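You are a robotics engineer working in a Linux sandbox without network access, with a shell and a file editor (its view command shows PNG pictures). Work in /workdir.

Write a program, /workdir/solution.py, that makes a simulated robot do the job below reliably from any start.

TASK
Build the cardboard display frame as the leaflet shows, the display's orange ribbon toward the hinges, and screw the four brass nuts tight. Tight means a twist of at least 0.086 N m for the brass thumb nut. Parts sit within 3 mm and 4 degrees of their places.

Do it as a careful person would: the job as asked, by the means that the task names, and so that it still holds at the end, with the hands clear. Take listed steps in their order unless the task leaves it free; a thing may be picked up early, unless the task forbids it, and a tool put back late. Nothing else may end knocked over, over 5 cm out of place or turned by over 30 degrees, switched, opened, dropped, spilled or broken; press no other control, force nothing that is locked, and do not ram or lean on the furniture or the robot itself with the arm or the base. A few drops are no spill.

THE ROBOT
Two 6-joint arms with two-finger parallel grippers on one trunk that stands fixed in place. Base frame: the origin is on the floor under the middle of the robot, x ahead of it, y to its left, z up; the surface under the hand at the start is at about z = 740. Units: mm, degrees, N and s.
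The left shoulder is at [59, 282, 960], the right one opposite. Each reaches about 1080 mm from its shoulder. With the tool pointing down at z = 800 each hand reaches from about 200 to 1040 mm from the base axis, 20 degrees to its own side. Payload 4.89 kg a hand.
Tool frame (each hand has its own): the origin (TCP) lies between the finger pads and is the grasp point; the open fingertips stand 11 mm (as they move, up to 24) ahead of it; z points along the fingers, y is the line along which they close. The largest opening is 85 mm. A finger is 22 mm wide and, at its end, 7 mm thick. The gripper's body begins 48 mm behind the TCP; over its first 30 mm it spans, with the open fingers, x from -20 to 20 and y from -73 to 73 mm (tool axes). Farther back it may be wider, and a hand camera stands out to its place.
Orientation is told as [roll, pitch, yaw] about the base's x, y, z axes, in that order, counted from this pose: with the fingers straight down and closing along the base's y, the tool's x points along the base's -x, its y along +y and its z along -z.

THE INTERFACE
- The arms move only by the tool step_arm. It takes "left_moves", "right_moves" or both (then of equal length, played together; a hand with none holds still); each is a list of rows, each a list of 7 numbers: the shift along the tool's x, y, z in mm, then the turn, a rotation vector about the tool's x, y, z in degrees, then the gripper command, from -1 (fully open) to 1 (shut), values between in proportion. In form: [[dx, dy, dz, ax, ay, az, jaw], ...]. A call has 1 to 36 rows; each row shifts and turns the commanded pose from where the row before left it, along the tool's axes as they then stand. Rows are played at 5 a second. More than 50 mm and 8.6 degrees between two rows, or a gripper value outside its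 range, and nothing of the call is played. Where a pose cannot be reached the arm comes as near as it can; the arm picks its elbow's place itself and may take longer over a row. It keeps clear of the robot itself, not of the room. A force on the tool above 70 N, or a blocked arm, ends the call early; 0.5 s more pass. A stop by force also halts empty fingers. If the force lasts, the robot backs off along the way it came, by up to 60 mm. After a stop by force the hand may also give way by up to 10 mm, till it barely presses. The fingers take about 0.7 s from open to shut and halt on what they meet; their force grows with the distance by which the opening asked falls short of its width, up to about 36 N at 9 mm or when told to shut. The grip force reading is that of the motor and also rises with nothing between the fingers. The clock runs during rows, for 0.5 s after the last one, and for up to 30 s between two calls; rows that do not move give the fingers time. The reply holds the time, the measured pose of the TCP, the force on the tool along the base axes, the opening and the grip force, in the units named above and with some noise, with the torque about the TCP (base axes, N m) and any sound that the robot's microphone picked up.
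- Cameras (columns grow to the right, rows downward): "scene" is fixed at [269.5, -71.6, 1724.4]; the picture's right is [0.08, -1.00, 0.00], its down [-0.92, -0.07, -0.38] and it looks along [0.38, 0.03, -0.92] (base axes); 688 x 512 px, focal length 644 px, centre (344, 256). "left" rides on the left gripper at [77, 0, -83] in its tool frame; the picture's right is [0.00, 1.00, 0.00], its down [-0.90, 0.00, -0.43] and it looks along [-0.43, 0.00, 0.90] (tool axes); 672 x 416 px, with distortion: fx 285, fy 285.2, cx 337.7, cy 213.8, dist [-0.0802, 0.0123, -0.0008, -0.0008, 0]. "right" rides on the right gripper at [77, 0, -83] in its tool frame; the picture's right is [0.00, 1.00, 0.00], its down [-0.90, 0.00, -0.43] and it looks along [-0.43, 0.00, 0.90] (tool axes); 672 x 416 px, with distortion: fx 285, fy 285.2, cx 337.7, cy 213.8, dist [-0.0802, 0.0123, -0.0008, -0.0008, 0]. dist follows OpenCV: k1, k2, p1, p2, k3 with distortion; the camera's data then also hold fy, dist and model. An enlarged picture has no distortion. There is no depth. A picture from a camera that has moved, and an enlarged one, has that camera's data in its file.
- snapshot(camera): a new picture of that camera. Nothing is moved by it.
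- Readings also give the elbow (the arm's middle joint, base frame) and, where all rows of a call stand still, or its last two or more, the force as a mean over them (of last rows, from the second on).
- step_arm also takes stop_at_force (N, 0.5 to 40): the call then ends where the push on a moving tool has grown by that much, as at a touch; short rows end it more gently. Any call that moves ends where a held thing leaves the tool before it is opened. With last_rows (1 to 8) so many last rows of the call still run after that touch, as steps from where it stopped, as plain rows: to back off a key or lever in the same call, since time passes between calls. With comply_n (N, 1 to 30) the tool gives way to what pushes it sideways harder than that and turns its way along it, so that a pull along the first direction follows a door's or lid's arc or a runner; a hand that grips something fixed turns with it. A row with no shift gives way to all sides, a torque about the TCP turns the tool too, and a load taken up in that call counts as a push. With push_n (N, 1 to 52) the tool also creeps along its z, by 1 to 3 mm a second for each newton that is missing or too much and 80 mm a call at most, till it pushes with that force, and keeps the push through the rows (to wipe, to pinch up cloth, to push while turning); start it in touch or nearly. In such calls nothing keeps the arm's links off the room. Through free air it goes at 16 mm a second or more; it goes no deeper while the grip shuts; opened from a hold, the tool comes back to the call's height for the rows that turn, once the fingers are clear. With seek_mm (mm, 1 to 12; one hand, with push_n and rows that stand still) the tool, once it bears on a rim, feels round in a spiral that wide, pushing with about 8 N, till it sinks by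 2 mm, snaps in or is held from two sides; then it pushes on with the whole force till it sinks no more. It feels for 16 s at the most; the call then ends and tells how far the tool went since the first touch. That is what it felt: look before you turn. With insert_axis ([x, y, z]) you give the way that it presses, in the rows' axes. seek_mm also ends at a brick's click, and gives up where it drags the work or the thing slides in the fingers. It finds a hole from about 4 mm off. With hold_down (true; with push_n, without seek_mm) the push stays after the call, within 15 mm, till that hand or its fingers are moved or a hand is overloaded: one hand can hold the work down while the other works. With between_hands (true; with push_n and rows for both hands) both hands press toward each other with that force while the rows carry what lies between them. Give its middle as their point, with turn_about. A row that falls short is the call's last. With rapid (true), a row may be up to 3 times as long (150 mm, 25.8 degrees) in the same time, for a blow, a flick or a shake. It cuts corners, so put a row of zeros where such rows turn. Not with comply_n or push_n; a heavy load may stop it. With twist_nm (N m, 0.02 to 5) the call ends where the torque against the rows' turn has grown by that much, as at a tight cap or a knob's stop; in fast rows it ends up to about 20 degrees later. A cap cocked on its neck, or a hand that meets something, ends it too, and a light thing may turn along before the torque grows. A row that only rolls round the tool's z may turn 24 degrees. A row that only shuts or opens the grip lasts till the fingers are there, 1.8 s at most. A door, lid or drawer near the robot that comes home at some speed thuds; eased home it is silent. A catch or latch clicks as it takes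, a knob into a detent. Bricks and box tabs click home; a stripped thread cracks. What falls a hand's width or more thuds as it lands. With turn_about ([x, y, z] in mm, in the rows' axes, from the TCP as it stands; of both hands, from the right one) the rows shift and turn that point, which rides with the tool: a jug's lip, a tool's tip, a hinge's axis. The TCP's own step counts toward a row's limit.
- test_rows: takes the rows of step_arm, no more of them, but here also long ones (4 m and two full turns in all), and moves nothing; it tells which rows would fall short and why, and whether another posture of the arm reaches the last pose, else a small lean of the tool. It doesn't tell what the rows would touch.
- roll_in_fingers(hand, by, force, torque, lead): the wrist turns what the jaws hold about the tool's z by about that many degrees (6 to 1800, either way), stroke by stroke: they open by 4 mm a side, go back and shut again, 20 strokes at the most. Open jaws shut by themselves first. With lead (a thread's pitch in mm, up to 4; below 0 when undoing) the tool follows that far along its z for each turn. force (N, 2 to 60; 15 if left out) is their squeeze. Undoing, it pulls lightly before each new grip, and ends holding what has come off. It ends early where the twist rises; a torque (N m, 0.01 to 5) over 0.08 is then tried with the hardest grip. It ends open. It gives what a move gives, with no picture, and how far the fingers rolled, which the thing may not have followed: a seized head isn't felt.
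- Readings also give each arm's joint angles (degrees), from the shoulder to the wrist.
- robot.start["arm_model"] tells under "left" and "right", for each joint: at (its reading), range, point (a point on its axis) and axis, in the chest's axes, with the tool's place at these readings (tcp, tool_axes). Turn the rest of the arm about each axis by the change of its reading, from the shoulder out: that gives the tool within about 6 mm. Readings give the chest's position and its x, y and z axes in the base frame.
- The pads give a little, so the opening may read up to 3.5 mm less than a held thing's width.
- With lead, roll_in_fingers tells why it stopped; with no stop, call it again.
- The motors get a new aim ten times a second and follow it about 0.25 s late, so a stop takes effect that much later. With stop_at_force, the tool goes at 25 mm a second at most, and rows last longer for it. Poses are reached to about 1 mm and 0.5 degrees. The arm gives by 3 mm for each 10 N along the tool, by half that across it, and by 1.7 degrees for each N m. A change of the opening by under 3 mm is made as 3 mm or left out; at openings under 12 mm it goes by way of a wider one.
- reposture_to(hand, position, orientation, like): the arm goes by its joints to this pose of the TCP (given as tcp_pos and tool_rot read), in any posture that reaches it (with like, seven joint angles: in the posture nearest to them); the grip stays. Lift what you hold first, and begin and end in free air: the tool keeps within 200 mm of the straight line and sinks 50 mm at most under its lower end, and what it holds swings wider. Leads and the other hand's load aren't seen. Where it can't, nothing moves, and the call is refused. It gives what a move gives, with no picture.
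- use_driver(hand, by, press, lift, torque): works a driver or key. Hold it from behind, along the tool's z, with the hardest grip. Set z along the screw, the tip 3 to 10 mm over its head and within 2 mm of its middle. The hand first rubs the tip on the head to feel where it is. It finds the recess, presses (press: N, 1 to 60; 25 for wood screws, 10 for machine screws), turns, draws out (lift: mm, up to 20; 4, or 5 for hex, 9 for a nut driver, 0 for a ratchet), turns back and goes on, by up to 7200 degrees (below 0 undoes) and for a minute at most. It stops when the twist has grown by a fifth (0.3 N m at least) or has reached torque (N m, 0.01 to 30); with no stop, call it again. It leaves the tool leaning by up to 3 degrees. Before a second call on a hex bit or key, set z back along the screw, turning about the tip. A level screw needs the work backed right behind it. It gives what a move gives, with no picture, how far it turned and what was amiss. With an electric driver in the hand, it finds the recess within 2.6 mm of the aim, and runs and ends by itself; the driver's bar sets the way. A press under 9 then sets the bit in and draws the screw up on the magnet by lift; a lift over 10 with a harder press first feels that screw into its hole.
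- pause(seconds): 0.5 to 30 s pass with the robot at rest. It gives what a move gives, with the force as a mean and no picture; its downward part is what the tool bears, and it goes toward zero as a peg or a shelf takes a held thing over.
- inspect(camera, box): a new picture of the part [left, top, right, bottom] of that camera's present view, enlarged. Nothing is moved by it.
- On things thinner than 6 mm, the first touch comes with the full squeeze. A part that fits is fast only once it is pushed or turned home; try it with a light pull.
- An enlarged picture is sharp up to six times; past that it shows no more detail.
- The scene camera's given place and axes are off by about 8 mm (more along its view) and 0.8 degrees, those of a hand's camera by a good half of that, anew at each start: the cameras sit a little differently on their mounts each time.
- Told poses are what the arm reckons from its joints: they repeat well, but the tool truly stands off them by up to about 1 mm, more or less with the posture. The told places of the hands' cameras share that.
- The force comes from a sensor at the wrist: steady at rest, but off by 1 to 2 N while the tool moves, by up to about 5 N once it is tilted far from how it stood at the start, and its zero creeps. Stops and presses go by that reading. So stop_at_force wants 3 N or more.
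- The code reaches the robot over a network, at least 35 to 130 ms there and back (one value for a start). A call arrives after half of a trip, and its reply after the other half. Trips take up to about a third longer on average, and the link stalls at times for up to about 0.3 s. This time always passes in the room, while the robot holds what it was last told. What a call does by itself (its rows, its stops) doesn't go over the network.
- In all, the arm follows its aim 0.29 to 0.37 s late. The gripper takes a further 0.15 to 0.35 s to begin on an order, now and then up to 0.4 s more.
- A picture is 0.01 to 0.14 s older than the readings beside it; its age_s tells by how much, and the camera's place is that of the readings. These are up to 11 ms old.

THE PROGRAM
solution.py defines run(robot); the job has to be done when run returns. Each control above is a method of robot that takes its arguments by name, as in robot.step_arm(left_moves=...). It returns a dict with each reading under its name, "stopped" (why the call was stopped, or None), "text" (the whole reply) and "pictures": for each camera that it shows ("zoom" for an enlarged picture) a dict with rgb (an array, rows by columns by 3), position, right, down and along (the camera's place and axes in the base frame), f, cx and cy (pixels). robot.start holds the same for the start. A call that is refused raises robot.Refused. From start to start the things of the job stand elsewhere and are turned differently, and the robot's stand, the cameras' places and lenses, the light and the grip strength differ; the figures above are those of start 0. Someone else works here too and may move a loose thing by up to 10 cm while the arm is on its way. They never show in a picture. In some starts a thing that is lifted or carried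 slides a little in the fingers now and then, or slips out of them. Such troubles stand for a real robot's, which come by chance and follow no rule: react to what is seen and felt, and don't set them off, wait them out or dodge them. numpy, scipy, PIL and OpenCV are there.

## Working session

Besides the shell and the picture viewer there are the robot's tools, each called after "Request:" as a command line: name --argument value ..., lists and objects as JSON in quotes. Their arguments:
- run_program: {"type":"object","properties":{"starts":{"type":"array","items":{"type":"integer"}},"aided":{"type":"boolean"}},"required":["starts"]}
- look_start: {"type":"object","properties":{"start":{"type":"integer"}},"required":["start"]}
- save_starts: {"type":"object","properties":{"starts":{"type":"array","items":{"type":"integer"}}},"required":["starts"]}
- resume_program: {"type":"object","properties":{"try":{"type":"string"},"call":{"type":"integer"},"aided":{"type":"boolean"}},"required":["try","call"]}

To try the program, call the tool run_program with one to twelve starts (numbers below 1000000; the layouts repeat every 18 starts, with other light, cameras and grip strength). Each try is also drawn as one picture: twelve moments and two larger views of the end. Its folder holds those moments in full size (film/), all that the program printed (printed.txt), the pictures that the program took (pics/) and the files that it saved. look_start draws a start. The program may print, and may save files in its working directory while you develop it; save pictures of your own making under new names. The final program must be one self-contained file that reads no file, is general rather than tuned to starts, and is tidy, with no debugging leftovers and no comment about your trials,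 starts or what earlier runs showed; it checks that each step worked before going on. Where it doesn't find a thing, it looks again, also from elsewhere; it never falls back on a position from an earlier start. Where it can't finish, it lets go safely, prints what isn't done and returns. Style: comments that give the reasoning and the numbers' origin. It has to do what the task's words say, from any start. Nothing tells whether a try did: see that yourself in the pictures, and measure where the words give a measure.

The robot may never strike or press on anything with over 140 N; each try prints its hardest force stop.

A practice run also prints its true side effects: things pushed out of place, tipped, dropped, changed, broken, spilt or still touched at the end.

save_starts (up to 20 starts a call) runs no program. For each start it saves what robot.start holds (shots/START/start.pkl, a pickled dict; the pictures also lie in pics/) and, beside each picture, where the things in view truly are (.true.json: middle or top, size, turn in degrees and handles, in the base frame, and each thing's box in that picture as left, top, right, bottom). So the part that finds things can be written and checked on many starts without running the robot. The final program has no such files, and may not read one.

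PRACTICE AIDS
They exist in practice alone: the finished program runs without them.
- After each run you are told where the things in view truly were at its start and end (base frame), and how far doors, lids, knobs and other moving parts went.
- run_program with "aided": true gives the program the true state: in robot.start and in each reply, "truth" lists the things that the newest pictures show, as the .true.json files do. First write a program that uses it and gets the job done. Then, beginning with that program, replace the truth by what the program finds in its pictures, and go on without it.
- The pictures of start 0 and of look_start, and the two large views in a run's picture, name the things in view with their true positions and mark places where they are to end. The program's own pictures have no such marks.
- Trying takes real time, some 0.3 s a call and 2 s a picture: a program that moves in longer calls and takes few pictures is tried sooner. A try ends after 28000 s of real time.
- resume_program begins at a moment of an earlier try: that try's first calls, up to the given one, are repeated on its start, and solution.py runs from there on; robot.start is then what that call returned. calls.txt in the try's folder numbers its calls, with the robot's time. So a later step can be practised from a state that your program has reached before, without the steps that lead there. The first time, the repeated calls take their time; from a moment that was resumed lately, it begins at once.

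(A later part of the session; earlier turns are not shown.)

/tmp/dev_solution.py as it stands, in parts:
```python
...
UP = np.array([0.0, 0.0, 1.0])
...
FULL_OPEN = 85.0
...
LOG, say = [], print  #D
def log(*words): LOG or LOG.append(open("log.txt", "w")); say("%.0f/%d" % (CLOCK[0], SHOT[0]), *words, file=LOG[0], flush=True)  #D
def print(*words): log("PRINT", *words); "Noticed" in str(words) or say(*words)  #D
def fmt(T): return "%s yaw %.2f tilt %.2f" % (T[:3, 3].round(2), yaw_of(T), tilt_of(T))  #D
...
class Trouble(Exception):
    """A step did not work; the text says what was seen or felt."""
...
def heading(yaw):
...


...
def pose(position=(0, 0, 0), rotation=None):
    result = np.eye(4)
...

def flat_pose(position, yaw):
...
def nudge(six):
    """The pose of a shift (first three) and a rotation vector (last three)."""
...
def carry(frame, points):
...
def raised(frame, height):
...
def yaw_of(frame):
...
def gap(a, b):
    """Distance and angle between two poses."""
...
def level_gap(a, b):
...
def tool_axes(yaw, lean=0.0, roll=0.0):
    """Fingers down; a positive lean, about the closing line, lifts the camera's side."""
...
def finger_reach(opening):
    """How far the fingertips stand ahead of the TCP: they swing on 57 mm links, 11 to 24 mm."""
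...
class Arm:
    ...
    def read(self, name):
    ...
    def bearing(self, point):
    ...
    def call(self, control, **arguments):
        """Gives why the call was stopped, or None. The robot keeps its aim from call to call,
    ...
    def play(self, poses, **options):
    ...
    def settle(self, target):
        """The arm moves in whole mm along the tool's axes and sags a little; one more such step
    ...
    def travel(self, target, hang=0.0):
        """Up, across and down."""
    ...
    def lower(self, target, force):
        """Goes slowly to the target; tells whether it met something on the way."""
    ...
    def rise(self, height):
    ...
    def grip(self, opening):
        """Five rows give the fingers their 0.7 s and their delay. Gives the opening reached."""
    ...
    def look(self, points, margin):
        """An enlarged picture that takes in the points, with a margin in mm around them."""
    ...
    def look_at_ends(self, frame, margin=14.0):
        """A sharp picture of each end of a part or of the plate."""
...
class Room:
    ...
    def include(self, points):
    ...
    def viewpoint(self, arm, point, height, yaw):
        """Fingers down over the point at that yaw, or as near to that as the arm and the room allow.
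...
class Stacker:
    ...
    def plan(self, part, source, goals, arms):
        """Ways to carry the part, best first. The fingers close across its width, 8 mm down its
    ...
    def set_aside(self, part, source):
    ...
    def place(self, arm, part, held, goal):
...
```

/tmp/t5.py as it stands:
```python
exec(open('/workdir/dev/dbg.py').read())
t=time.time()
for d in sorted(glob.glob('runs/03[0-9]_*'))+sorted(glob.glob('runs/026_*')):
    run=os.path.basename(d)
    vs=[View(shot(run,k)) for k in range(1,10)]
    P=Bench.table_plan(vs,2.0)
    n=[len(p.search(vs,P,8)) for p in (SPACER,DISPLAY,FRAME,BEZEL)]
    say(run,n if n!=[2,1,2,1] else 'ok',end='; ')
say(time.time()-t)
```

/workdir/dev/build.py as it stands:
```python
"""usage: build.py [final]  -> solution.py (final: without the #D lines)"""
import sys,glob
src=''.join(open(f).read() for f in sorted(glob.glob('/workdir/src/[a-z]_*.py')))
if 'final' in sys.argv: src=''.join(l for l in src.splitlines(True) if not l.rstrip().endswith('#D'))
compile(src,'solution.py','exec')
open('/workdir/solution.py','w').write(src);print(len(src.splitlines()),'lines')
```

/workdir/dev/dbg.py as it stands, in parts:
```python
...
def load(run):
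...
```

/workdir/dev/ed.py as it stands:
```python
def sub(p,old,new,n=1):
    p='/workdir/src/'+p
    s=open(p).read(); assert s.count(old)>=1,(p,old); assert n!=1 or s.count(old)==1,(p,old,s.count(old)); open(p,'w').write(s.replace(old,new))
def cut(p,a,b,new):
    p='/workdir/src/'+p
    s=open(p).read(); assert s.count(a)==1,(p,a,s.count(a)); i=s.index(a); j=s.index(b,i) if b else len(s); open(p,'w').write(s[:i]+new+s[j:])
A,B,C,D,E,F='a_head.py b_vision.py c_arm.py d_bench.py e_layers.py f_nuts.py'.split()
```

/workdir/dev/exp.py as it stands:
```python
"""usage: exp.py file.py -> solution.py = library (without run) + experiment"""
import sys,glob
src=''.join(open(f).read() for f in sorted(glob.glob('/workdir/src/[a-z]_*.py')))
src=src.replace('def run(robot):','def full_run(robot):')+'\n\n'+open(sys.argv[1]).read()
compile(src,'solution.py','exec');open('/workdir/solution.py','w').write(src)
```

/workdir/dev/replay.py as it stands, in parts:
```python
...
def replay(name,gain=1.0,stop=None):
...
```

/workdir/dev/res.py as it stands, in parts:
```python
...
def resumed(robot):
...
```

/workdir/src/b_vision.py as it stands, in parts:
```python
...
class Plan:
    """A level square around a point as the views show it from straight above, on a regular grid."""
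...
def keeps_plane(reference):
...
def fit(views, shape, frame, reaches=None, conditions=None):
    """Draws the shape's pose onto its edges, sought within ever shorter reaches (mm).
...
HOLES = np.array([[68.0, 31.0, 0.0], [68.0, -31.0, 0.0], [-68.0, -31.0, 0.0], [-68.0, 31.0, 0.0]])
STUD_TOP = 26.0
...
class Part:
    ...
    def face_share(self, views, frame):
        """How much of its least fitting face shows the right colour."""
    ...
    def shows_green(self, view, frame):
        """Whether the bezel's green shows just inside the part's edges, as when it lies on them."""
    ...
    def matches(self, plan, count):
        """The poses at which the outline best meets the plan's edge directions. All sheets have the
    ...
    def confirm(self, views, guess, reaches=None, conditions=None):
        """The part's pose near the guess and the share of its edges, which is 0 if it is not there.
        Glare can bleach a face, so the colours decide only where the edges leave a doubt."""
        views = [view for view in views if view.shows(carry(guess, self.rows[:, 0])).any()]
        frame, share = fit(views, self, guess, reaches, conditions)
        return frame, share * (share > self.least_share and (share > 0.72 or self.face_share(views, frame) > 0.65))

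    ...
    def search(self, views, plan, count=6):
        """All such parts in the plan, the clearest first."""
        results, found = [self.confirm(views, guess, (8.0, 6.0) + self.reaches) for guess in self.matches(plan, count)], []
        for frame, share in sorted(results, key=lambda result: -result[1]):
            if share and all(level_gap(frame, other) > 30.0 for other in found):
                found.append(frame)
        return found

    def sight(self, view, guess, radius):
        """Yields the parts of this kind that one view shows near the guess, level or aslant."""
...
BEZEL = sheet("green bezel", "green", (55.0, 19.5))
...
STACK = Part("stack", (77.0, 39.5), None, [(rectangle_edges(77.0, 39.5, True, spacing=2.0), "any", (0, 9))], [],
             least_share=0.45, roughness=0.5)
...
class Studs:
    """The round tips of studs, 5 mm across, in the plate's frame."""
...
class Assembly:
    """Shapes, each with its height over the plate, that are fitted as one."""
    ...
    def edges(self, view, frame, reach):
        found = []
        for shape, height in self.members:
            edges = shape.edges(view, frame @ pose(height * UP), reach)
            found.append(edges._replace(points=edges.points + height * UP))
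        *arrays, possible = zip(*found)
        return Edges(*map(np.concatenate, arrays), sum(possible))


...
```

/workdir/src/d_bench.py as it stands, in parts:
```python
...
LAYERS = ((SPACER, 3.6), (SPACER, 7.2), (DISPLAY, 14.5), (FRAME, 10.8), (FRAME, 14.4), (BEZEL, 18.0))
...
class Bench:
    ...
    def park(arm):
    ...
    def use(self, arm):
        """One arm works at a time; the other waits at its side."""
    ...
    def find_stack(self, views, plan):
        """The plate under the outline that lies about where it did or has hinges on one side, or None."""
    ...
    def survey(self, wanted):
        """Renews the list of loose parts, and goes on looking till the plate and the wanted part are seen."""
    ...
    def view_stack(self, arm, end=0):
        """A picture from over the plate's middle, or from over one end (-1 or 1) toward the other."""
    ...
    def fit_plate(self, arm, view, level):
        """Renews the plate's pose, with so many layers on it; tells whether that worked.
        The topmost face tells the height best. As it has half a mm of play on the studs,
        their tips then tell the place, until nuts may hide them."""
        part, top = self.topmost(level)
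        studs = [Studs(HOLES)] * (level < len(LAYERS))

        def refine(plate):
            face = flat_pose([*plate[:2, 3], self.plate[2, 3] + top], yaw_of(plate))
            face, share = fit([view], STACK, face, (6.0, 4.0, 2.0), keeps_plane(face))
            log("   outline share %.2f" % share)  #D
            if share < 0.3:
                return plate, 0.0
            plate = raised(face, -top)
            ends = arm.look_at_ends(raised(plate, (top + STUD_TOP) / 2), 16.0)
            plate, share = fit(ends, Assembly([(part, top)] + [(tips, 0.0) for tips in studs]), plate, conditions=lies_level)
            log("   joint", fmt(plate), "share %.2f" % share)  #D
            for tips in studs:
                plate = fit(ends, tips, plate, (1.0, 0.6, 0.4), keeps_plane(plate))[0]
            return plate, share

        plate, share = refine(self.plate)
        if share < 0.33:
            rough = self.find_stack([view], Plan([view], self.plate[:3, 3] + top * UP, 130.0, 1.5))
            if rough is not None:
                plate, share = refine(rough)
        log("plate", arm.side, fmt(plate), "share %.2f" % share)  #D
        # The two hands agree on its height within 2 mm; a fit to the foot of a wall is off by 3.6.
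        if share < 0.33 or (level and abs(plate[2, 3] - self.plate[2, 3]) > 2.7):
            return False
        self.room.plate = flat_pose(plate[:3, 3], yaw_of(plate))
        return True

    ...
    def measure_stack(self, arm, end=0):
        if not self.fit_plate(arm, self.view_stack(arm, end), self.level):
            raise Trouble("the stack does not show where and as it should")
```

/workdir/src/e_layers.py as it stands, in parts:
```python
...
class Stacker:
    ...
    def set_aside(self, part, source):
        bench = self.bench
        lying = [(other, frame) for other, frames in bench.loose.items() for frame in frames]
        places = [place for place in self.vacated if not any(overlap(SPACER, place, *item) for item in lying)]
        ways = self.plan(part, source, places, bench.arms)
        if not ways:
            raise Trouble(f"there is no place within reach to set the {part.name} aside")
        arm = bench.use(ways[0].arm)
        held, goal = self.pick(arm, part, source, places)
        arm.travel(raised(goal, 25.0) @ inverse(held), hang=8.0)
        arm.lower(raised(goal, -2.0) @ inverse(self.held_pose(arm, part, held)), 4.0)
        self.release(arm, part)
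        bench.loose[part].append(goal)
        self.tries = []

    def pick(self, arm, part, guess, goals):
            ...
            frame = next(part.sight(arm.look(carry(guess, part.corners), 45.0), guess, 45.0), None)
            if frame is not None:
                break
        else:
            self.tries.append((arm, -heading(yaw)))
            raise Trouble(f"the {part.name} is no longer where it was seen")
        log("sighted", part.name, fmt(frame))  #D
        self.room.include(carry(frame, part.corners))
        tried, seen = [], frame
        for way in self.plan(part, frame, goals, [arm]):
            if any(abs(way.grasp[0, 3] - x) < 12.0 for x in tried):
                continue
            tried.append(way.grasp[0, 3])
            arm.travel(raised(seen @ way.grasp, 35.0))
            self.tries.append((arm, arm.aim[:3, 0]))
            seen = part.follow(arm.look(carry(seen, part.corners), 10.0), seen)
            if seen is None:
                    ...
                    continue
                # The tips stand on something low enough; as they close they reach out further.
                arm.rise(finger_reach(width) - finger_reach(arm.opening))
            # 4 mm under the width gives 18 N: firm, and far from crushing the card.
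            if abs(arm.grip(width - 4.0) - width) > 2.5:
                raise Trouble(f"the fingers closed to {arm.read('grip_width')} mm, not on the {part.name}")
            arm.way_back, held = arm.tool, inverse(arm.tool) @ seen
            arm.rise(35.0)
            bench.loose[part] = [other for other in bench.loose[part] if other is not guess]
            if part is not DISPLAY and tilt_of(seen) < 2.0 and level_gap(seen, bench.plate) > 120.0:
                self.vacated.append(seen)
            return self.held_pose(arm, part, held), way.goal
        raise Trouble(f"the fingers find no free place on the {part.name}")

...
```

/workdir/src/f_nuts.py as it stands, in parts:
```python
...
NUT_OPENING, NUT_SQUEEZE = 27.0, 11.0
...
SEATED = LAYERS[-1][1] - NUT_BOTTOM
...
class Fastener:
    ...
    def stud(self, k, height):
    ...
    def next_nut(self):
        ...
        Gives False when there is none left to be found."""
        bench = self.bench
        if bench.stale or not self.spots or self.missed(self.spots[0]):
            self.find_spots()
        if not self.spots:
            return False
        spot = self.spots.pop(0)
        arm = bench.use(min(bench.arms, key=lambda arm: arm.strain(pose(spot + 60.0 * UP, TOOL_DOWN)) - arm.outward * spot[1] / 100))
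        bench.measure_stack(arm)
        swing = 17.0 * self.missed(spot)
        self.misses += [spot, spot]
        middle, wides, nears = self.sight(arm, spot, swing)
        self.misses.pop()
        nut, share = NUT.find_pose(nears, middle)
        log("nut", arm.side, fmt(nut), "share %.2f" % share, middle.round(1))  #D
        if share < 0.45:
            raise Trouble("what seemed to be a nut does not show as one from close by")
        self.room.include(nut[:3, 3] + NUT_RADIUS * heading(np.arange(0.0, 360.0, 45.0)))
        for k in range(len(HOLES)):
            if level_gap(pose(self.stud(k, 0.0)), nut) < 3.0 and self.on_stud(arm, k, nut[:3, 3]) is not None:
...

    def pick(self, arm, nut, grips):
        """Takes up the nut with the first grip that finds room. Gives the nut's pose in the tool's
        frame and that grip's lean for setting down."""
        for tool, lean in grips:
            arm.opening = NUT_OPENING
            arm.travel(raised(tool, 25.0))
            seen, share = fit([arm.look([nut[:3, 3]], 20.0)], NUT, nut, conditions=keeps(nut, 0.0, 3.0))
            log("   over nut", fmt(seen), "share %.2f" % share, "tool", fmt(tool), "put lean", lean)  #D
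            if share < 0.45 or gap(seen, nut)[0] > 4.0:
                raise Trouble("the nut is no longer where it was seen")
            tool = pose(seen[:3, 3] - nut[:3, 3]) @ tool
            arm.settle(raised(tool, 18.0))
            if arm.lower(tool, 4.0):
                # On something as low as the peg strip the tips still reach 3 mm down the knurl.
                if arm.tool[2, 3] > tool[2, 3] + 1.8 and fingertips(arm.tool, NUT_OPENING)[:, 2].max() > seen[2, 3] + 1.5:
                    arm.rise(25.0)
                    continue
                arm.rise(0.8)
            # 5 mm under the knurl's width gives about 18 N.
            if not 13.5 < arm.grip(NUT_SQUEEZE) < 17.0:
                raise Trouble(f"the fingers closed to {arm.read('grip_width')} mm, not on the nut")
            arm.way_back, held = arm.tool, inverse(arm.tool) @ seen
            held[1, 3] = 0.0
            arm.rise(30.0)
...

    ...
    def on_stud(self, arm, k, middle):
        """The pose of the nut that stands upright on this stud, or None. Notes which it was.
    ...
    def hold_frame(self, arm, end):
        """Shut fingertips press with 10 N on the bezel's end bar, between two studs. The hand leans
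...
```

View /workdir/view/a.png

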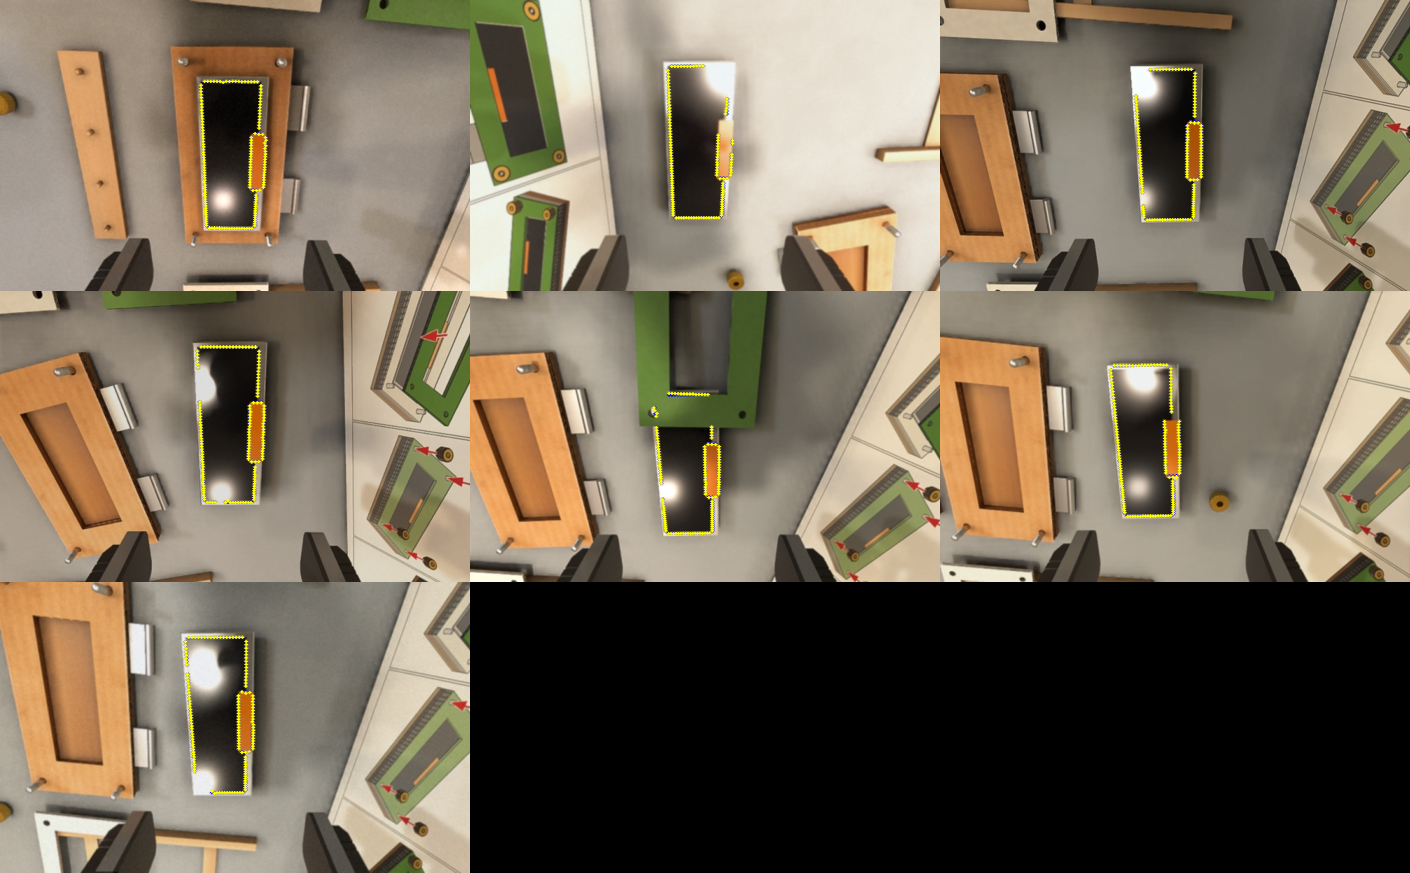

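```bash
cd /workdir && cat > /tmp/e.py <<'E'
exec(open('/workdir/dev/ed.py').read())
sub(B,'''        results, found = [self.confirm(views, guess, (8.0, 6.0) + self.reaches) for guess in self.matches(plan, count)], []
        for frame, share in sorted(results, key=lambda result: -result[1]):''','''        found = []
        for frame, share in sorted((self.confirm(views, guess) for guess in self.matches(plan, count)), key=lambda result: -result[1]):''')
sub(B,'''Glare can bleach a face, so the colours decide only where the edges leave a doubt."""''','''Glare can bleach a face, so the more edges agree, the less is asked of the colours."""''')
sub(B,'(share > 0.72 or self.face_share(views, frame) > 0.65))','share + 0.4 * self.face_share(views, frame) > 0.84)')
sub(D,'''        if not self.fit_plate(arm, self.view_stack(arm, end), self.level):
            raise Trouble("the stack does not show where and as it should")
''','''        view = self.view_stack(arm, end)
        if not self.fit_plate(arm, view, self.level):
            raise Trouble("the stack does not show where and as it should")
        return view
''')
sub(E,'''                bench.measure_stack(arm)
                held, goal = self.pick(arm, part, source, [raised(bench.plate, top)])
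                return self.place(arm, part, held, goal)
''','''                blocked = STACK.shows_green(bench.measure_stack(arm), raised(bench.plate, bench.stack_top))
                goals = [raised(bench.plate, top)]
                frame, view = self.sight(arm, part, source, goals)
                if part is BEZEL or not (blocked or part.shows_green(view, frame)):
                    return self.place(arm, part, *self.pick(arm, part, frame, goals))
                print("The green bezel lies in the way.")
                bench.survey(BEZEL)
                return self.set_aside(BEZEL, bench.loose[BEZEL][0]) if bench.loose[BEZEL] else None
''')
sub(E,'''        held, goal = self.pick(arm, part, source, places)
''','''        held, goal = self.pick(arm, part, self.sight(arm, part, source, places)[0], places)
''')
cut(E,'    def pick(self','        tried, seen = [], frame','''    def sight(self, arm, part, guess, goals):
        """The pose of a loose part as the hand sees it from above, and that view."""
        arm.opening = FULL_OPEN
        ways = self.plan(part, guess, goals, [arm])
        yaw = yaw_of(guess @ ways[0].grasp) + 180.0 if ways else arm.bearing(guess[:3, 3])
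        # From another side the lamp's glare lies elsewhere.
        for swing in (0.0, 110.0):
            arm.travel(self.room.viewpoint(arm, guess[:3, 3], 130.0, yaw + swing))
            view = arm.look(carry(guess, part.corners), 45.0)
            for frame in part.sight(view, guess, 45.0):
                log("sighted", part.name, fmt(frame))  #D
                self.room.include(carry(frame, part.corners))
                return frame, view
        self.tries.append((arm, -heading(yaw)))
        raise Trouble(f"the {part.name} is no longer where it was seen")

    def pick(self, arm, part, frame, goals):
        """Takes up the part. Gives its pose in the tool's frame, and the goal that suits this grip."""
        bench, width = self.bench, 2 * part.half[1]
        arm.opening = min(FULL_OPEN, width + 14.0)
''')
sub(E,'if other is not guess]','if level_gap(other, frame) > 46.0]')
E
python /tmp/e.py; python dev/build.py; python dev/names.py | grep -v "unused local"; python /tmp/t5.py; for r in 031_start103 032_start207; do python dev/replay.py $r; tail -3 /tmp/replay/log.txt | cut -c1-150; done
```

```text
1796 lines
unused globals {'run'}
max line 138
030_start1 ok; 030_start106 ok; 030_start117 ok; 030_start130 ok; 030_start133 ok; 030_start14 ok; 031_start1 ok; 031_start10 ok; 031_start102 ok; 031_start103 ok; 031_start107 ok; 031_start6 ok; 032_start199 ok; 032_start203 ok; 032_start207 [2, 1, 1, 1]; 032_start208 ok; 032_start210 ok; 032_start211 ok; 032_start214 ok; 032_start215 ok; 026_start0 ok; 026_start1 ok; 026_start11 [2, 0, 2, 1]; 026_start3 ok; 026_start5 ok; 026_start8 ok; 82.84112215042114
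diverged shot 29: {'camera': 'left', 'box': [278, 220, 393, 291]} vs {'camera': 'left', 'box': [98, 21, 574, 315]} at shot 28 of 229
took 7 s
87/26    outline share 0.66
87/28    joint [644.55  -0.48 745.48] yaw -37.53 tilt 0.00 share 0.27
87/28    outline share 0.95
diverged shot 56: {'camera': 'left', 'box': [96, 19, 577, 317]} vs {'camera': 'left', 'box': [276, 239, 393, 311]} at shot 55 of 329
took 9 s
163/54 TROUBLE in bring
164/55 PRINT Noticed: the left hand did not get to [727. 100. 871.] (it fell short).
164/55 TROUBLE in check
```

```bash
cd /workdir && cat > /tmp/e.py <<'E'
exec(open('/workdir/dev/ed.py').read())
cut(D,'''        studs = [Studs(HOLES)] * (level''','''        log("plate", arm.side''','''        studs = [Studs(HOLES)] * (level < len(LAYERS))
        outlines = []
        for guess in (self.plate, self.find_stack([view], Plan([view], self.plate[:3, 3] + top * UP, 130.0, 1.5))):
            if guess is not None:
                face = flat_pose([*guess[:2, 3], self.plate[2, 3] + top], yaw_of(guess))
                outlines.append(fit([view], STACK, face, (6.0, 4.0, 2.0), keeps_plane(face)))
        plate = raised(max(outlines, key=lambda outline: outline[1])[0], -top)
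        log("   outline shares", [round(s, 2) for _, s in outlines])  #D
        ends = arm.look_at_ends(raised(plate, (top + STUD_TOP) / 2), 16.0)
        plate, share = fit(ends, Assembly([(part, top)] + [(tips, 0.0) for tips in studs]), plate, conditions=lies_level)
        log("   joint", fmt(plate), "share %.2f" % share)  #D
        for tips in studs:
            plate = fit(ends, tips, plate, (1.0, 0.6, 0.4), keeps_plane(plate))[0]
''')
E
python /tmp/e.py; python dev/build.py; python dev/names.py | grep -v "unused local"; for r in 031_start103 032_start207; do python dev/replay.py $r; tail -4 /tmp/replay/log.txt | cut -c1-150; done
```

```text
1788 lines
unused globals {'run'}
max line 138
The frame is built and its four nuts are tight.
took 27 s
998/228 plate left [637.58   8.02 747.82] yaw -37.96 tilt 0.00 share 0.41
1001/229    nut on stud 3 [ 0.02 -0.08 25.48] yaw 37.96 tilt 1.14 share 0.86 off expected [-0.03 -0.07 -1.52]
1010/229 end
1010/229 PRINT The frame is built and its four nuts are tight.
diverged shot 56: {'camera': 'left', 'box': [96, 19, 577, 317]} vs {'camera': 'left', 'box': [276, 239, 393, 311]} at shot 55 of 329
took 9 s
163/54 PRINT Noticed: the left hand did not get to [690. 318. 885.] (it fell short).
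163/54 TROUBLE in bring
164/55 PRINT Noticed: the left hand did not get to [727. 100. 871.] (it fell short).
164/55 TROUBLE in check
```

```bash
cd /workdir && cat > dev/reg.sh <<'E'
#!/bin/bash
# replay the given runs; one line each
for r in "$@"; do
  o=$(python dev/replay.py $r ${GAIN:-1.0} 2>&1 | tr '\n' ' ' | sed "s/{[^}]*}//g" | cut -c1-150)
  echo "$r: $o | min plate $(grep ' plate [lr]' /tmp/replay/log.txt | awk '{print $NF}' | sort -n | head -2 | tr '\n' ' ')| $(grep -c Noticed /tmp/replay/log.txt) noticed $(grep Noticed /tmp/replay/log.txt | head -2 | cut -c1-70 | tr '\n' ' ')"
done
E
bash dev/reg.sh 031_start1 031_start10 031_start102 031_start107 031_start6 032_start199 032_start203 032_start208 032_start210 032_start211 032_start214 032_start215
```

```text
031_start1: diverged shot 198:  vs  at shot 197 of 296 took 29 s  | min plate 0.58 0.61 | 1 noticed 182/60 PRINT Noticed: the display is no longer where it was seen. 
031_start10: diverged shot 39:  vs  at shot 38 of 247 took 9 s  | min plate 0.67 | 0 noticed 
031_start102: diverged shot 196:  vs  at shot 195 of 263 took 20 s  | min plate 0.59 0.61 | 0 noticed 
031_start107: Not done: screw 4 of the nuts tight. took 28 s  | min plate 0.60 0.68 | 45 noticed 430/148 PRINT Noticed: the right hand did not get to [656. 104. 823.]  471/166 PRINT Noticed: the right hand did not get to [572. -59. 790.]  
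031_start6: diverged shot 102:  vs  at shot 101 of 305 took 11 s  | min plate 0.62 0.64 | 0 noticed 
032_start199: Not done: lay the brown spacer, lay the brown spacer, lay the display, lay the white frame, lay the white frame, lay the green bezel, screw 4 of the n | min plate 0.76 | 12 noticed 82/28 PRINT Noticed: the right hand did not get to [ 785. -128.  885.] 82/28 PRINT Noticed: the right hand did not get to [662.  29. 870.] (i 
032_start203: Not done: lay the brown spacer, lay the brown spacer, lay the display, lay the white frame, lay the white frame, lay the green bezel, screw 4 of the n | min plate 0.75 | 12 noticed 84/28 PRINT Noticed: the right hand did not get to [826. -72. 885.] (i 84/28 PRINT Noticed: the right hand did not get to [656.  46. 871.] (i 
032_start208: diverged end at shot 131 of 131 took 18 s  | min plate 0.63 0.64 | 1 noticed 390/131 PRINT Noticed: the right hand did not get to [725.  25. 871.]  
032_start210: Not done: lay the brown spacer, lay the brown spacer, lay the display, lay the white frame, lay the white frame, lay the green bezel, screw 4 of the n | min plate 0.80 | 12 noticed 89/28 PRINT Noticed: the left hand did not get to [460.  73. 885.] (it 89/28 PRINT Noticed: the left hand did not get to [651.  10. 871.] (it 
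032_start211: diverged end at shot 133 of 133 took 19 s  | min plate 0.65 0.66 | 1 noticed 366/133 PRINT Noticed: the right hand did not get to [634.   6. 871.]  
032_start214: Not done: lay the brown spacer, lay the brown spacer, lay the display, lay the white frame, lay the white frame, lay the green bezel, screw 4 of the n | min plate 0.79 | 12 noticed 90/28 PRINT Noticed: the left hand did not get to [416.  73. 885.] (it 90/28 PRINT Noticed: the left hand did not get to [624.   5. 872.] (it 
032_start215: Not done: lay the brown spacer, lay the brown spacer, lay the display, lay the white frame, lay the white frame, lay the green bezel, screw 4 of the n | min plate 0.85 | 12 noticed 95/28 PRINT Noticed: the left hand did not get to [858.  10. 885.] (it 95/28 PRINT Noticed: the left hand did not get to [681.  36. 871.] (it 
```

Request:
run_program --starts '[207,199,107]'

```text
start 207: the program ran to its end; ended at 1058 s after 718 calls; force stops 0; side effects: none; picture: runs/033_start207/film.png
truly, at the start (base frame, mm): oak back plate middle [693.0, 137.0, 756.0], turned -36.0 degrees; brown spacer sheet middle [457.0, 163.0, 754.0], turned -44.0 degrees; brown spacer sheet middle [854.0, 38.0, 754.0], turned -44.0 degrees; white frame sheet middle [780.0, -43.0, 754.0], turned -45.0 degrees; white frame sheet middle [535.0, 241.0, 754.0], turned -44.0 degrees; green bezel sheet middle [692.0, 305.0, 753.0], turned -42.0 degrees; display panel middle [773.0, 224.0, 747.0], turned -39.0 degrees; brass thumb nut middle [663.0, -36.0, 746.0], turned 137.0 degrees; brass thumb nut middle [695.0, -81.0, 746.0], turned 115.0 degrees; brass thumb nut middle [613.0, -28.0, 746.0], turned -48.0 degrees; brass thumb nut middle [545.0, 30.0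, 746.0], turned 164.0 degrees; sheet rest middle [535.0, 241.0, 746.0], turned -45.0 degrees; peg strip middle [622.0, 64.0, 747.0], turned -45.0 degrees; sheet rest middle [817.0, -3.0, 746.0], turned -43.0 degrees; mailer left inner wall middle [909.0, -167.0, 741.0], turned to 0.0 degrees (shut 90.0, open 0.0); frame leaflet middle [963.0, 307.0, 873.0], turned -54.0 degrees
truly, at the end (base frame, mm): oak back plate middle [692.0, 137.0, 756.0], turned -39.0 degrees; brown spacer sheet middle [687.0, 131.0, 752.0], turned -39.0 degrees; brown spacer sheet middle [687.0, 131.0, 749.0], turned -39.0 degrees; white frame sheet middle [687.0, 131.0, 756.0], turned -39.0 degrees; white frame sheet middle [687.0, 131.0, 759.0], turned -39.0 degrees; green bezel sheet middle [687.0, 131.0, 763.0], turned -39.0 degrees; display panel middle [687.0, 131.0, 754.0], turned -39.0 degrees; brass thumb nut middle [615.0, 150.0, 771.0], turned -135.0 degrees; brass thumb nut middle [759.0, 113.0, 771.0], turned -148.0 degrees; brass thumb nut middle [654.0, 198.0, 771.0], turned 23.0 degrees; brass thumb nut middle [720.0, 64.0, 771.0], turned -107.0 degrees; sheet rest middle [535.0, 241.0, 746.0], turned -45.0 degrees
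truly, parts that move: mailer left inner wall turns from 90 (shut) to 0 (open) degrees: 0 at the start, 0 to 0 on the way, 0 at the end; mailer left wall top turns from 90 (shut) to 0 (open) degrees: 0 at the start, 0 to 0 on the way, 0 at the end
The frame is built and its four nuts are tight.

start 199: the program ran to its end; ended at 1064 s after 723 calls; force stops 0; side effects: none; picture: runs/033_start199/film.png
truly, at the start (base frame, mm): oak back plate middle [665.0, 36.0, 756.0], turned -28.0 degrees; brown spacer sheet middle [453.0, 85.0, 754.0], turned -44.0 degrees; brown spacer sheet middle [781.0, -123.0, 754.0], turned -39.0 degrees; white frame sheet middle [713.0, -210.0, 754.0], turned -40.0 degrees; white frame sheet middle [530.0, 163.0, 754.0], turned -44.0 degrees; green bezel sheet middle [608.0, 240.0, 754.0], turned -45.0 degrees; display panel middle [855.0, 46.0, 747.0], turned 139.0 degrees; brass thumb nut middle [735.0, 103.0, 746.0], turned 146.0 degrees; brass thumb nut middle [578.0, -82.0, 746.0], turned 42.0 degrees; brass thumb nut middle [521.0, -76.0, 746.0], turned -151.0 degrees; brass thumb nut middle [726.0, 165.0, 746.0], turned -103.0 degrees; sheet rest middle [747.0, -166.0, 746.0], turned -38.0 degrees; sheet rest middle [530.0, 163.0, 746.0], turned -45.0 degrees; frame leaflet middle [885.0, 243.0, 873.0], turned -42.0 degrees; mailer left inner wall middle [874.0, -273.0, 741.0], turned to 0.0 degrees (shut 90.0, open 0.0); mailer left front ear middle [869.0, -390.0, 741.0], turned to -0.0 degrees (shut 90.0, open 0.0)
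truly, at the end (base frame, mm): oak back plate middle [667.0, 37.0, 756.0], turned -30.0 degrees; brown spacer sheet middle [663.0, 31.0, 752.0], turned -31.0 degrees; brown spacer sheet middle [663.0, 31.0, 749.0], turned -31.0 degrees; white frame sheet middle [663.0, 30.0, 759.0], turned -30.0 degrees; white frame sheet middle [663.0, 30.0, 756.0], turned -30.0 degrees; green bezel sheet middle [663.0, 30.0, 763.0], turned -30.0 degrees; display panel middle [663.0, 30.0, 754.0], turned -31.0 degrees; brass thumb nut middle [706.0, -31.0, 771.0], turned -132.0 degrees; brass thumb nut middle [620.0, 91.0, 771.0], turned -179.0 degrees; brass thumb nut middle [589.0, 38.0, 771.0], turned -68.0 degrees; brass thumb nut middle [737.0, 23.0, 771.0], turned -1.0 degrees; sheet rest middle [530.0, 163.0, 746.0], turned -45.0 degrees
truly, parts that move: mailer left inner wall turns from 90 (shut) to 0 (open) degrees: 0 at the start, 0 to 0 on the way, 0 at the end; mailer left front ear turns from 90 (shut) to 0 (open) degrees: -0 at the start, -0 to -0 on the way, -0 at the end; mailer left wall top turns from 90 (shut) to 0 (open) degrees: 0 at the start, 0 to 0 on the way, 0 at the end; mailer left outer wall turns from 90 (shut) to 0 (open) degrees: -0 at the start, -0 to -0 on the way, -0 at the end
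The display lies amiss on the stack.
The frame is built and its four nuts are tight.

start 107: the program ran to its end; ended at 1004 s after 682 calls; force stops 0; side effects: none; picture: runs/033_start107/film.png
truly, at the start (base frame, mm): oak back plate middle [686.0, 42.0, 756.0], turned -44.0 degrees; brown spacer sheet middle [488.0, 120.0, 754.0], turned -44.0 degrees; brown spacer sheet middle [874.0, -31.0, 754.0], turned -44.0 degrees; white frame sheet middle [799.0, -111.0, 754.0], turned -45.0 degrees; white frame sheet middle [566.0, 198.0, 754.0], turned -44.0 degrees; green bezel sheet middle [643.0, 276.0, 754.0], turned -45.0 degrees; display panel middle [751.0, 128.0, 747.0], turned -38.0 degrees; brass thumb nut middle [823.0, 143.0, 746.0], turned -87.0 degrees; brass thumb nut middle [543.0, 10.0, 746.0], turned 136.0 degrees; brass thumb nut middle [576.0, -109.0, 746.0], turned 145.0 degrees; brass thumb nut middle [692.0, -113.0, 746.0], turned -139.0 degrees; sheet rest middle [566.0, 198.0, 746.0], turned -45.0 degrees; frame leaflet middle [934.0, 254.0, 873.0], turned -48.0 degrees; peg strip middle [622.0, -7.0, 747.0], turned -45.0 degrees; sheet rest middle [837.0, -71.0, 746.0], turned -43.0 degrees
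truly, at the end (base frame, mm): oak back plate middle [689.0, 43.0, 756.0], turned -45.0 degrees; brown spacer sheet middle [683.0, 37.0, 749.0], turned -45.0 degrees; brown spacer sheet middle [684.0, 37.0, 752.0], turned -45.0 degrees; white frame sheet middle [683.0, 37.0, 759.0], turned -45.0 degrees; white frame sheet middle [683.0, 37.0, 756.0], turned -45.0 degrees; green bezel sheet middle [683.0, 37.0, 763.0], turned -45.0 degrees; display panel middle [683.0, 37.0, 754.0], turned -45.0 degrees; brass thumb nut middle [753.0, 11.0, 771.0], turned -17.0 degrees; brass thumb nut middle [709.0, -33.0, 771.0], turned -154.0 degrees; brass thumb nut middle [657.0, 107.0, 771.0], turned -116.0 degrees; brass thumb nut middle [613.0, 64.0, 771.0], turned -15.0 degrees; sheet rest middle [566.0, 198.0, 746.0], turned -45.0 degrees
truly, parts that move: mailer left inner wall turns from 90 (shut) to 0 (open) degrees: 0 at the start, 0 to 0 on the way, 0 at the end; mailer left wall top turns from 90 (shut) to 0 (open) degrees: 0 at the start, 0 to 0 on the way, 0 at the end
The frame is built and its four nuts are tight.
```

```bash
cd /workdir && cat dev/res.py; tail -2 runs/033_start207/calls.txt | cut -c1-200; grep " plate [lr]" runs/033_start207/log.txt | tail -1; python - <<'E'
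import pickle
f=open('/workdir/runs/033_start207/replies.pkl','rb')
try:
    while 1:
        n,a,r=pickle.load(f)
        if n=='roll_in_fingers': print(a, r['right_wrist_torque'],r['left_wrist_torque'],[l for l in r['text'].split('\n') if not l.startswith(('left','right','chest','t:'))])
except EOFError: pass
E
```

```text
"""usage: res.py run [exp.py] -> solution.py that resumes the nut phase of that run; prints the call number"""
import sys,pickle,glob,numpy as np
d=glob.glob(f'/workdir/runs/{sys.argv[1]}')[0]
S=pickle.load(open(d+'/state.pkl','rb'))
def conv(x):
    if isinstance(x,dict): return {k:conv(v) for k,v in x.items() if k not in('rgb','text','truth')}
    if isinstance(x,np.ndarray): return x.tolist()
    if isinstance(x,(list,tuple)): return [conv(v) for v in x]
    if isinstance(x,np.generic): return x.item()
    return x
src=''.join(open(f).read() for f in sorted(glob.glob('/workdir/src/[a-z]_*.py'))).replace('def run(robot):','def full_run(robot):')
src+='\nSTATE='+repr(conv(S))+'''
class Shim:
    def __init__(s,robot):
        s._r=robot;s.start=dict(STATE['start'])
        s.start['pictures']={c:dict(p,rgb=np.zeros((512,688,3) if c=='scene' else (416,672,3),np.uint8)) for c,p in STATE['pics'].items()}
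    def __getattr__(s,k): return getattr(s._r,k)
def resumed(robot):
    bench=Bench(Shim(robot));rep=robot.pause(seconds=0.5)
    for a,c in zip(bench.arms,STATE['corr']):
        a.reply=rep;a.aim=a.tool;a.opening=float(np.clip(a.read('grip_width'),0,85));a.correction=np.array(c)
    bench.room.plate=np.array(STATE['plate']);bench.room.ground=np.array(STATE['ground'],np.float32);bench.level=6
    return bench
def run(robot):
    bench=resumed(robot);f=Fastener(bench);f.fasten_all()
    for arm in bench.arms: bench.attempt(bench.park,arm)
    log("end");print("tight",f.tight)
'''
if len(sys.argv)>2: src+=open(sys.argv[2]).read()
compile(src,'solution.py','exec');open('/workdir/solution.py','w').write(src)
L=[l.split() for l in open(d+'/calls.txt') if l[0].isdigit()]
print(S['t'],[l for l in L if abs(float(l[1])-S['t'])<2])
717 1052.5 s step_arm
718 1057.7 s step_arm
1044/239 plate left [687.   131.34 745.89] yaw -38.97 tilt 0.00 share 0.50
{'hand': 'right', 'by': 360.0, 'force': 36.0, 'torque': 0.14, 'lead': 0.8} [-0.06, -0.12, -0.01] [0.17, 0.2, 0.05] ['fingers rolled: 36.0', 'strokes: 2', 'stopped: the twist at the wrist rose to the torque asked for']
{'hand': 'right', 'by': 360.0, 'force': 36.0, 'torque': 0.14, 'lead': 0.8} [0.06, -0.03, 0.0] [0.15, 0.13, 0.08] ['fingers rolled: 19.0', 'strokes: 2', 'stopped: the twist at the wrist rose to the torque asked for']
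{'hand': 'left', 'by': 360.0, 'force': 36.0, 'torque': 0.14, 'lead': 0.8} [-0.03, -0.05, -0.01] [-0.02, -0.07, 0.01] ['fingers rolled: 16.0', 'strokes: 2', 'stopped: the twist at the wrist rose to the torque asked for']
{'hand': 'left', 'by': 360.0, 'force': 36.0, 'torque': 0.14, 'lead': 0.8} [0.0, -0.05, -0.01] [0.03, -0.08, 0.0] ['fingers rolled: 26.0', 'strokes: 2', 'stopped: the twist at the wrist rose to the torque asked for']
```

```bash
cd /workdir && cat > /tmp/exp.py <<'E'

def run(robot):
    bench=resumed(robot);f=Fastener(bench)
    bench.room.plate=flat_pose([687.,131.3,746.],-39.0);bench.stale=False
    left,right=bench.arms
    for worker,holder,end in ((right,left,1),(left,right,-1)):
        bench.measure_stack(bench.use(worker),end);f.hold_frame(holder,-end)
        for k in [k for k in range(4) if HOLES[k,0]*end>0]:
            arm=worker;bench.measure_stack(arm,end)
            nut=f.on_stud(arm,k,f.stud(k,SEATED))
            tool=pose(nut[:3,3]+(finger_reach(16)-3.5)*UP,tool_axes(arm.bearing(nut[:3,3])+30))
            arm.opening=NUT_OPENING;arm.travel(raised(tool,15));arm.lower(tool,4.);arm.settle(tool)
            arm.call("pause",seconds=1.0);t0=arm.read("wrist_torque")[2]
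            arm.grip(0.0);out=[]
            sign=1 if k%2==0 else -1
            for i in range(12):
                arm.play([arm.aim@nudge([0,0,0,0,0,sign*1.5])]*3)
                out.append(round(float(arm.read("wrist_torque")[2]-t0),2))
            say(k,'clockwise' if sign>0 else 'undoing',out)
            arm.grip(NUT_OPENING);arm.rise(25)
        bench.park(worker);holder.rise(30)
E
python dev/res.py 033_start207 /tmp/exp.py
```

```text
385.4 [['353', '384.4', 's', 'step_arm'], ['354', '385.4', 's', 'pause'], ['355', '385.5', 's', 'inspect'], ['356', '385.7', 's', 'inspect'], ['357', '385.9', 's', 'inspect'], ['358', '386.1', 's', 'inspect'], ['359', '386.2', 's', 'inspect']]
```

Request:
resume_program --try "033_start207" --call 718

```text
start 207: the program ran to its end; ended at 1242 s after 133 calls; force stops 0; side effects: none; picture: runs/034_start207/film.png
truly, at the start (base frame, mm): oak back plate middle [693.0, 137.0, 756.0], turned -36.0 degrees; brown spacer sheet middle [457.0, 163.0, 754.0], turned -44.0 degrees; brown spacer sheet middle [854.0, 38.0, 754.0], turned -44.0 degrees; white frame sheet middle [780.0, -43.0, 754.0], turned -45.0 degrees; white frame sheet middle [535.0, 241.0, 754.0], turned -44.0 degrees; green bezel sheet middle [692.0, 305.0, 753.0], turned -42.0 degrees; display panel middle [773.0, 224.0, 747.0], turned -39.0 degrees; brass thumb nut middle [663.0, -36.0, 746.0], turned 137.0 degrees; brass thumb nut middle [695.0, -81.0, 746.0], turned 115.0 degrees; brass thumb nut middle [613.0, -28.0, 746.0], turned -48.0 degrees; brass thumb nut middle [545.0, 30.0, 746.0], turned 164.0 degrees; sheet rest middle [535.0, 241.0, 746.0], turned -45.0 degrees; peg strip middle [622.0, 64.0, 747.0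], turned -45.0 degrees; sheet rest middle [817.0, -3.0, 746.0], turned -43.0 degrees; mailer left inner wall middle [909.0, -167.0, 741.0], turned to 0.0 degrees (shut 90.0, open 0.0); frame leaflet middle [963.0, 307.0, 873.0], turned -54.0 degrees
truly, at the end (base frame, mm): oak back plate middle [693.0, 138.0, 756.0], turned -39.0 degrees; brown spacer sheet middle [688.0, 132.0, 752.0], turned -39.0 degrees; brown spacer sheet middle [688.0, 131.0, 749.0], turned -39.0 degrees; white frame sheet middle [688.0, 131.0, 756.0], turned -39.0 degrees; white frame sheet middle [688.0, 131.0, 759.0], turned -39.0 degrees; green bezel sheet middle [688.0, 132.0, 763.0], turned -39.0 degrees; display panel middle [688.0, 132.0, 754.0], turned -39.0 degrees; brass thumb nut middle [616.0, 150.0, 771.0], turned -152.0 degrees; brass thumb nut middle [760.0, 113.0, 771.0], turned -155.0 degrees; brass thumb nut middle [655.0, 198.0, 771.0], turned 41.0 degrees; brass thumb nut middle [721.0, 65.0, 771.0], turned -89.0 degrees; sheet rest middle [817.0, -3.0, 746.0], turned -43.0 degrees; peg strip middle [622.0, 64.0, 747.0], turned -45.0 degrees; sheet rest middle [535.0, 241.0, 746.0], turned -45.0 degrees; computer box middle [973.0, -68.0, 748.0], turned -42.0 degrees; mailer left inner wall middle [909.0, -167.0, 741.0], turned to 0.0 degrees (shut 90.0, open 0.0)
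truly, parts that move: mailer left inner wall turns from 90 (shut) to 0 (open) degrees: 0 at the start, 0 to 0 on the way, 0 at the end; mailer left wall top turns from 90 (shut) to 0 (open) degrees: 0 at the start, 0 to 0 on the way, 0 at the end
0 clockwise [0.01, 0.04, 0.03, 0.03, 0.01, 0.04, 0.02, 0.03, 0.03, 0.02, 0.03, 0.02]
1 undoing [-0.03, -0.04, -0.04, -0.02, -0.03, -0.04, -0.04, -0.06, -0.04, -0.03, -0.04, -0.04]
2 clockwise [0.05, 0.06, 0.06, 0.05, 0.05, 0.08, 0.06, 0.06, 0.05, 0.04, 0.06, 0.07]
3 undoing [0.0, -0.05, -0.03, -0.03, -0.02, -0.03, -0.03, 0.01, -0.04, 0.0, -0.02, -0.05]
```

```bash
cd /workdir && cat > /tmp/exp.py <<'E'

def run(robot):
    bench=resumed(robot);f=Fastener(bench)
    bench.room.plate=flat_pose([687.,131.3,746.],-39.0);bench.stale=False
    left,right=bench.arms
    def true_yaw(arm,p):
        T=robot.snapshot(camera=arm.side)["truth"]
        T=T["things"] if isinstance(T,dict) else T
        n=[t for t in T if 'nut' in t['name'] and np.linalg.norm(np.array(t['centre'][:2])-p[:2])<10]
        return n[0]['yaw'] if n else None
    for worker,holder,end in ((right,left,1),(left,right,-1)):
        bench.measure_stack(bench.use(worker),end);f.hold_frame(holder,-end)
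        for k in [k for k in range(4) if HOLES[k,0]*end>0]:
            arm=worker;bench.measure_stack(arm,end)
            nut=f.on_stud(arm,k,f.stud(k,SEATED))
            tool=pose(nut[:3,3]+(finger_reach(16)-3.5)*UP,tool_axes(arm.bearing(nut[:3,3])+60))
            arm.opening=NUT_OPENING;arm.travel(raised(tool,15));arm.lower(tool,4.);arm.settle(tool)
            out=[true_yaw(arm,nut[:3,3])]
            for twist,step in ((0.05,1),(0.07,1),(0.086,1),(0.1,1),(0.12,1),(0.14,1),(0.086,3),(0.12,3),(0.16,3),(0.2,3)):
                arm.call("pause",seconds=1.0);t0=arm.read("wrist_torque")[2]
                arm.grip(0.0);a=arm.aim
                st=arm.play([a@nudge([0,0,0,0,0,step*i]) for i in range(1,11)],twist_nm=twist)
                tq=round(float(arm.read("wrist_torque")[2]-t0),2);turned=round(gap(a,arm.tool)[1],1)
                arm.grip(NUT_OPENING)
                out.append((twist,step,bool(st),float(turned),tq,true_yaw(arm,nut[:3,3])))
            say(k,out)
            arm.rise(25)
        bench.park(worker);holder.rise(30)
E
python dev/res.py 033_start207 /tmp/exp.py >/dev/null
```

```text
(no output)
```

Request:
resume_program --try "033_start207" --call 718 --aided true

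```text
start 207: the program ran to its end; ended at 1447 s after 275 calls; force stops 0; side effects: none; picture: runs/035_start207/film.png
truly, at the start (base frame, mm): oak back plate middle [693.0, 137.0, 756.0], turned -36.0 degrees; brown spacer sheet middle [457.0, 163.0, 754.0], turned -44.0 degrees; brown spacer sheet middle [854.0, 38.0, 754.0], turned -44.0 degrees; white frame sheet middle [780.0, -43.0, 754.0], turned -45.0 degrees; white frame sheet middle [535.0, 241.0, 754.0], turned -44.0 degrees; green bezel sheet middle [692.0, 305.0, 753.0], turned -42.0 degrees; display panel middle [773.0, 224.0, 747.0], turned -39.0 degrees; brass thumb nut middle [663.0, -36.0, 746.0], turned 137.0 degrees; brass thumb nut middle [695.0, -81.0, 746.0], turned 115.0 degrees; brass thumb nut middle [613.0, -28.0, 746.0], turned -48.0 degrees; brass thumb nut middle [545.0, 30.0, 746.0], turned 164.0 degrees; sheet rest middle [535.0, 241.0, 746.0], turned -45.0 degrees; peg strip middle [622.0, 64.0, 747.0], turned -45.0 degrees; sheet rest middle [817.0, -3.0, 746.0], turned -43.0 degrees; mailer left inner wall middle [909.0, -167.0, 741.0], turned to 0.0 degrees (shut 90.0, open 0.0); frame leaflet middle [963.0, 307.0, 873.0], turned -54.0 degrees
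truly, at the end (base frame, mm): oak back plate middle [690.0, 136.0, 756.0], turned -41.0 degrees; brown spacer sheet middle [685.0, 131.0, 752.0], turned -41.0 degrees; brown spacer sheet middle [685.0, 130.0, 749.0], turned -41.0 degrees; white frame sheet middle [685.0, 130.0, 756.0], turned -42.0 degrees; white frame sheet middle [685.0, 130.0, 759.0], turned -42.0 degrees; green bezel sheet middle [685.0, 131.0, 763.0], turned -42.0 degrees; display panel middle [685.0, 130.0, 754.0], turned -42.0 degrees; brass thumb nut middle [614.0, 152.0, 771.0], turned -158.0 degrees; brass thumb nut middle [757.0, 109.0, 771.0], turned -166.0 degrees; brass thumb nut middle [655.0, 199.0, 771.0], turned 11.0 degrees; brass thumb nut middle [716.0, 62.0, 771.0], turned -120.0 degrees; sheet rest middle [817.0, -3.0, 746.0], turned -43.0 degrees; peg strip middle [622.0, 64.0, 747.0], turned -45.0 degrees; sheet rest middle [535.0, 241.0, 746.0], turned -45.0 degrees; computer box middle [973.0, -68.0, 748.0], turned -42.0 degrees; mailer left inner wall middle [909.0, -167.0, 741.0], turned to 0.0 degrees (shut 90.0, open 0.0)
truly, parts that move: mailer left inner wall turns from 90 (shut) to 0 (open) degrees: 0 at the start, 0 to 0 on the way, 0 at the end
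0 [-148.0, (0.05, 1, True, 0.5, -0.05, -147.0), (0.07, 1, True, 0.1, -0.07, -147.0), (0.086, 1, True, 0.9, -0.06, -146.0), (0.1, 1, True, 8.7, -0.07, -148.0), (0.12, 1, True, 1.2, -0.04, -149.0), (0.14, 1, True, 1.9, -0.03, -150.0), (0.086, 3, True, 0.9, -0.08, -151.0), (0.12, 3, True, 1.2, -0.07, -152.0), (0.16, 3, True, 9.2, -0.04, -161.0), (0.2, 3, True, 5.2, -0.08, -165.0)]
1 [-108.0, (0.05, 1, True, 0.2, -0.06, -108.0), (0.07, 1, True, 0.3, -0.07, -108.0), (0.086, 1, True, 0.4, -0.06, -109.0), (0.1, 1, True, 0.3, -0.08, -109.0), (0.12, 1, True, 0.4, -0.09, -109.0), (0.14, 1, True, 0.7, -0.04, -110.0), (0.086, 3, True, 0.9, -0.13, -110.0), (0.12, 3, True, 0.3, -0.12, -111.0), (0.16, 3, True, 4.6, -0.07, -115.0), (0.2, 3, True, 4.8, -0.1, -119.0)]
2 [-137.0, (0.05, 1, True, 0.6, -0.09, -137.0), (0.07, 1, True, 0.1, -0.06, -138.0), (0.086, 1, True, 0.3, -0.07, -138.0), (0.1, 1, True, 0.3, -0.06, -139.0), (0.12, 1, True, 0.3, -0.09, -140.0), (0.14, 1, True, 0.7, -0.08, -140.0), (0.086, 3, True, 0.3, -0.08, -142.0), (0.12, 3, True, 0.8, -0.05, -144.0), (0.16, 3, True, 7.2, -0.08, -153.0), (0.2, 3, True, 3.6, -0.06, -158.0)]
3 [21.0, (0.05, 1, True, 0.1, -0.08, 21.0), (0.07, 1, True, 0.3, -0.07, 21.0), (0.086, 1, True, 0.3, -0.06, 21.0), (0.1, 1, True, 0.4, -0.06, 20.0), (0.12, 1, True, 0.3, -0.09, 20.0), (0.14, 1, True, 0.7, -0.08, 19.0), (0.086, 3, True, 0.5, -0.09, 20.0), (0.12, 3, True, 0.7, -0.12, 23.0), (0.16, 3, True, 15.4, -0.06, 18.0), (0.2, 3, True, 7.7, -0.1, 11.0)]
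```

```bash
cd /workdir && python dev/build.py && python dev/names.py | grep -v "unused local"
```

```text
1788 lines
unused globals {'run'}
max line 138
```

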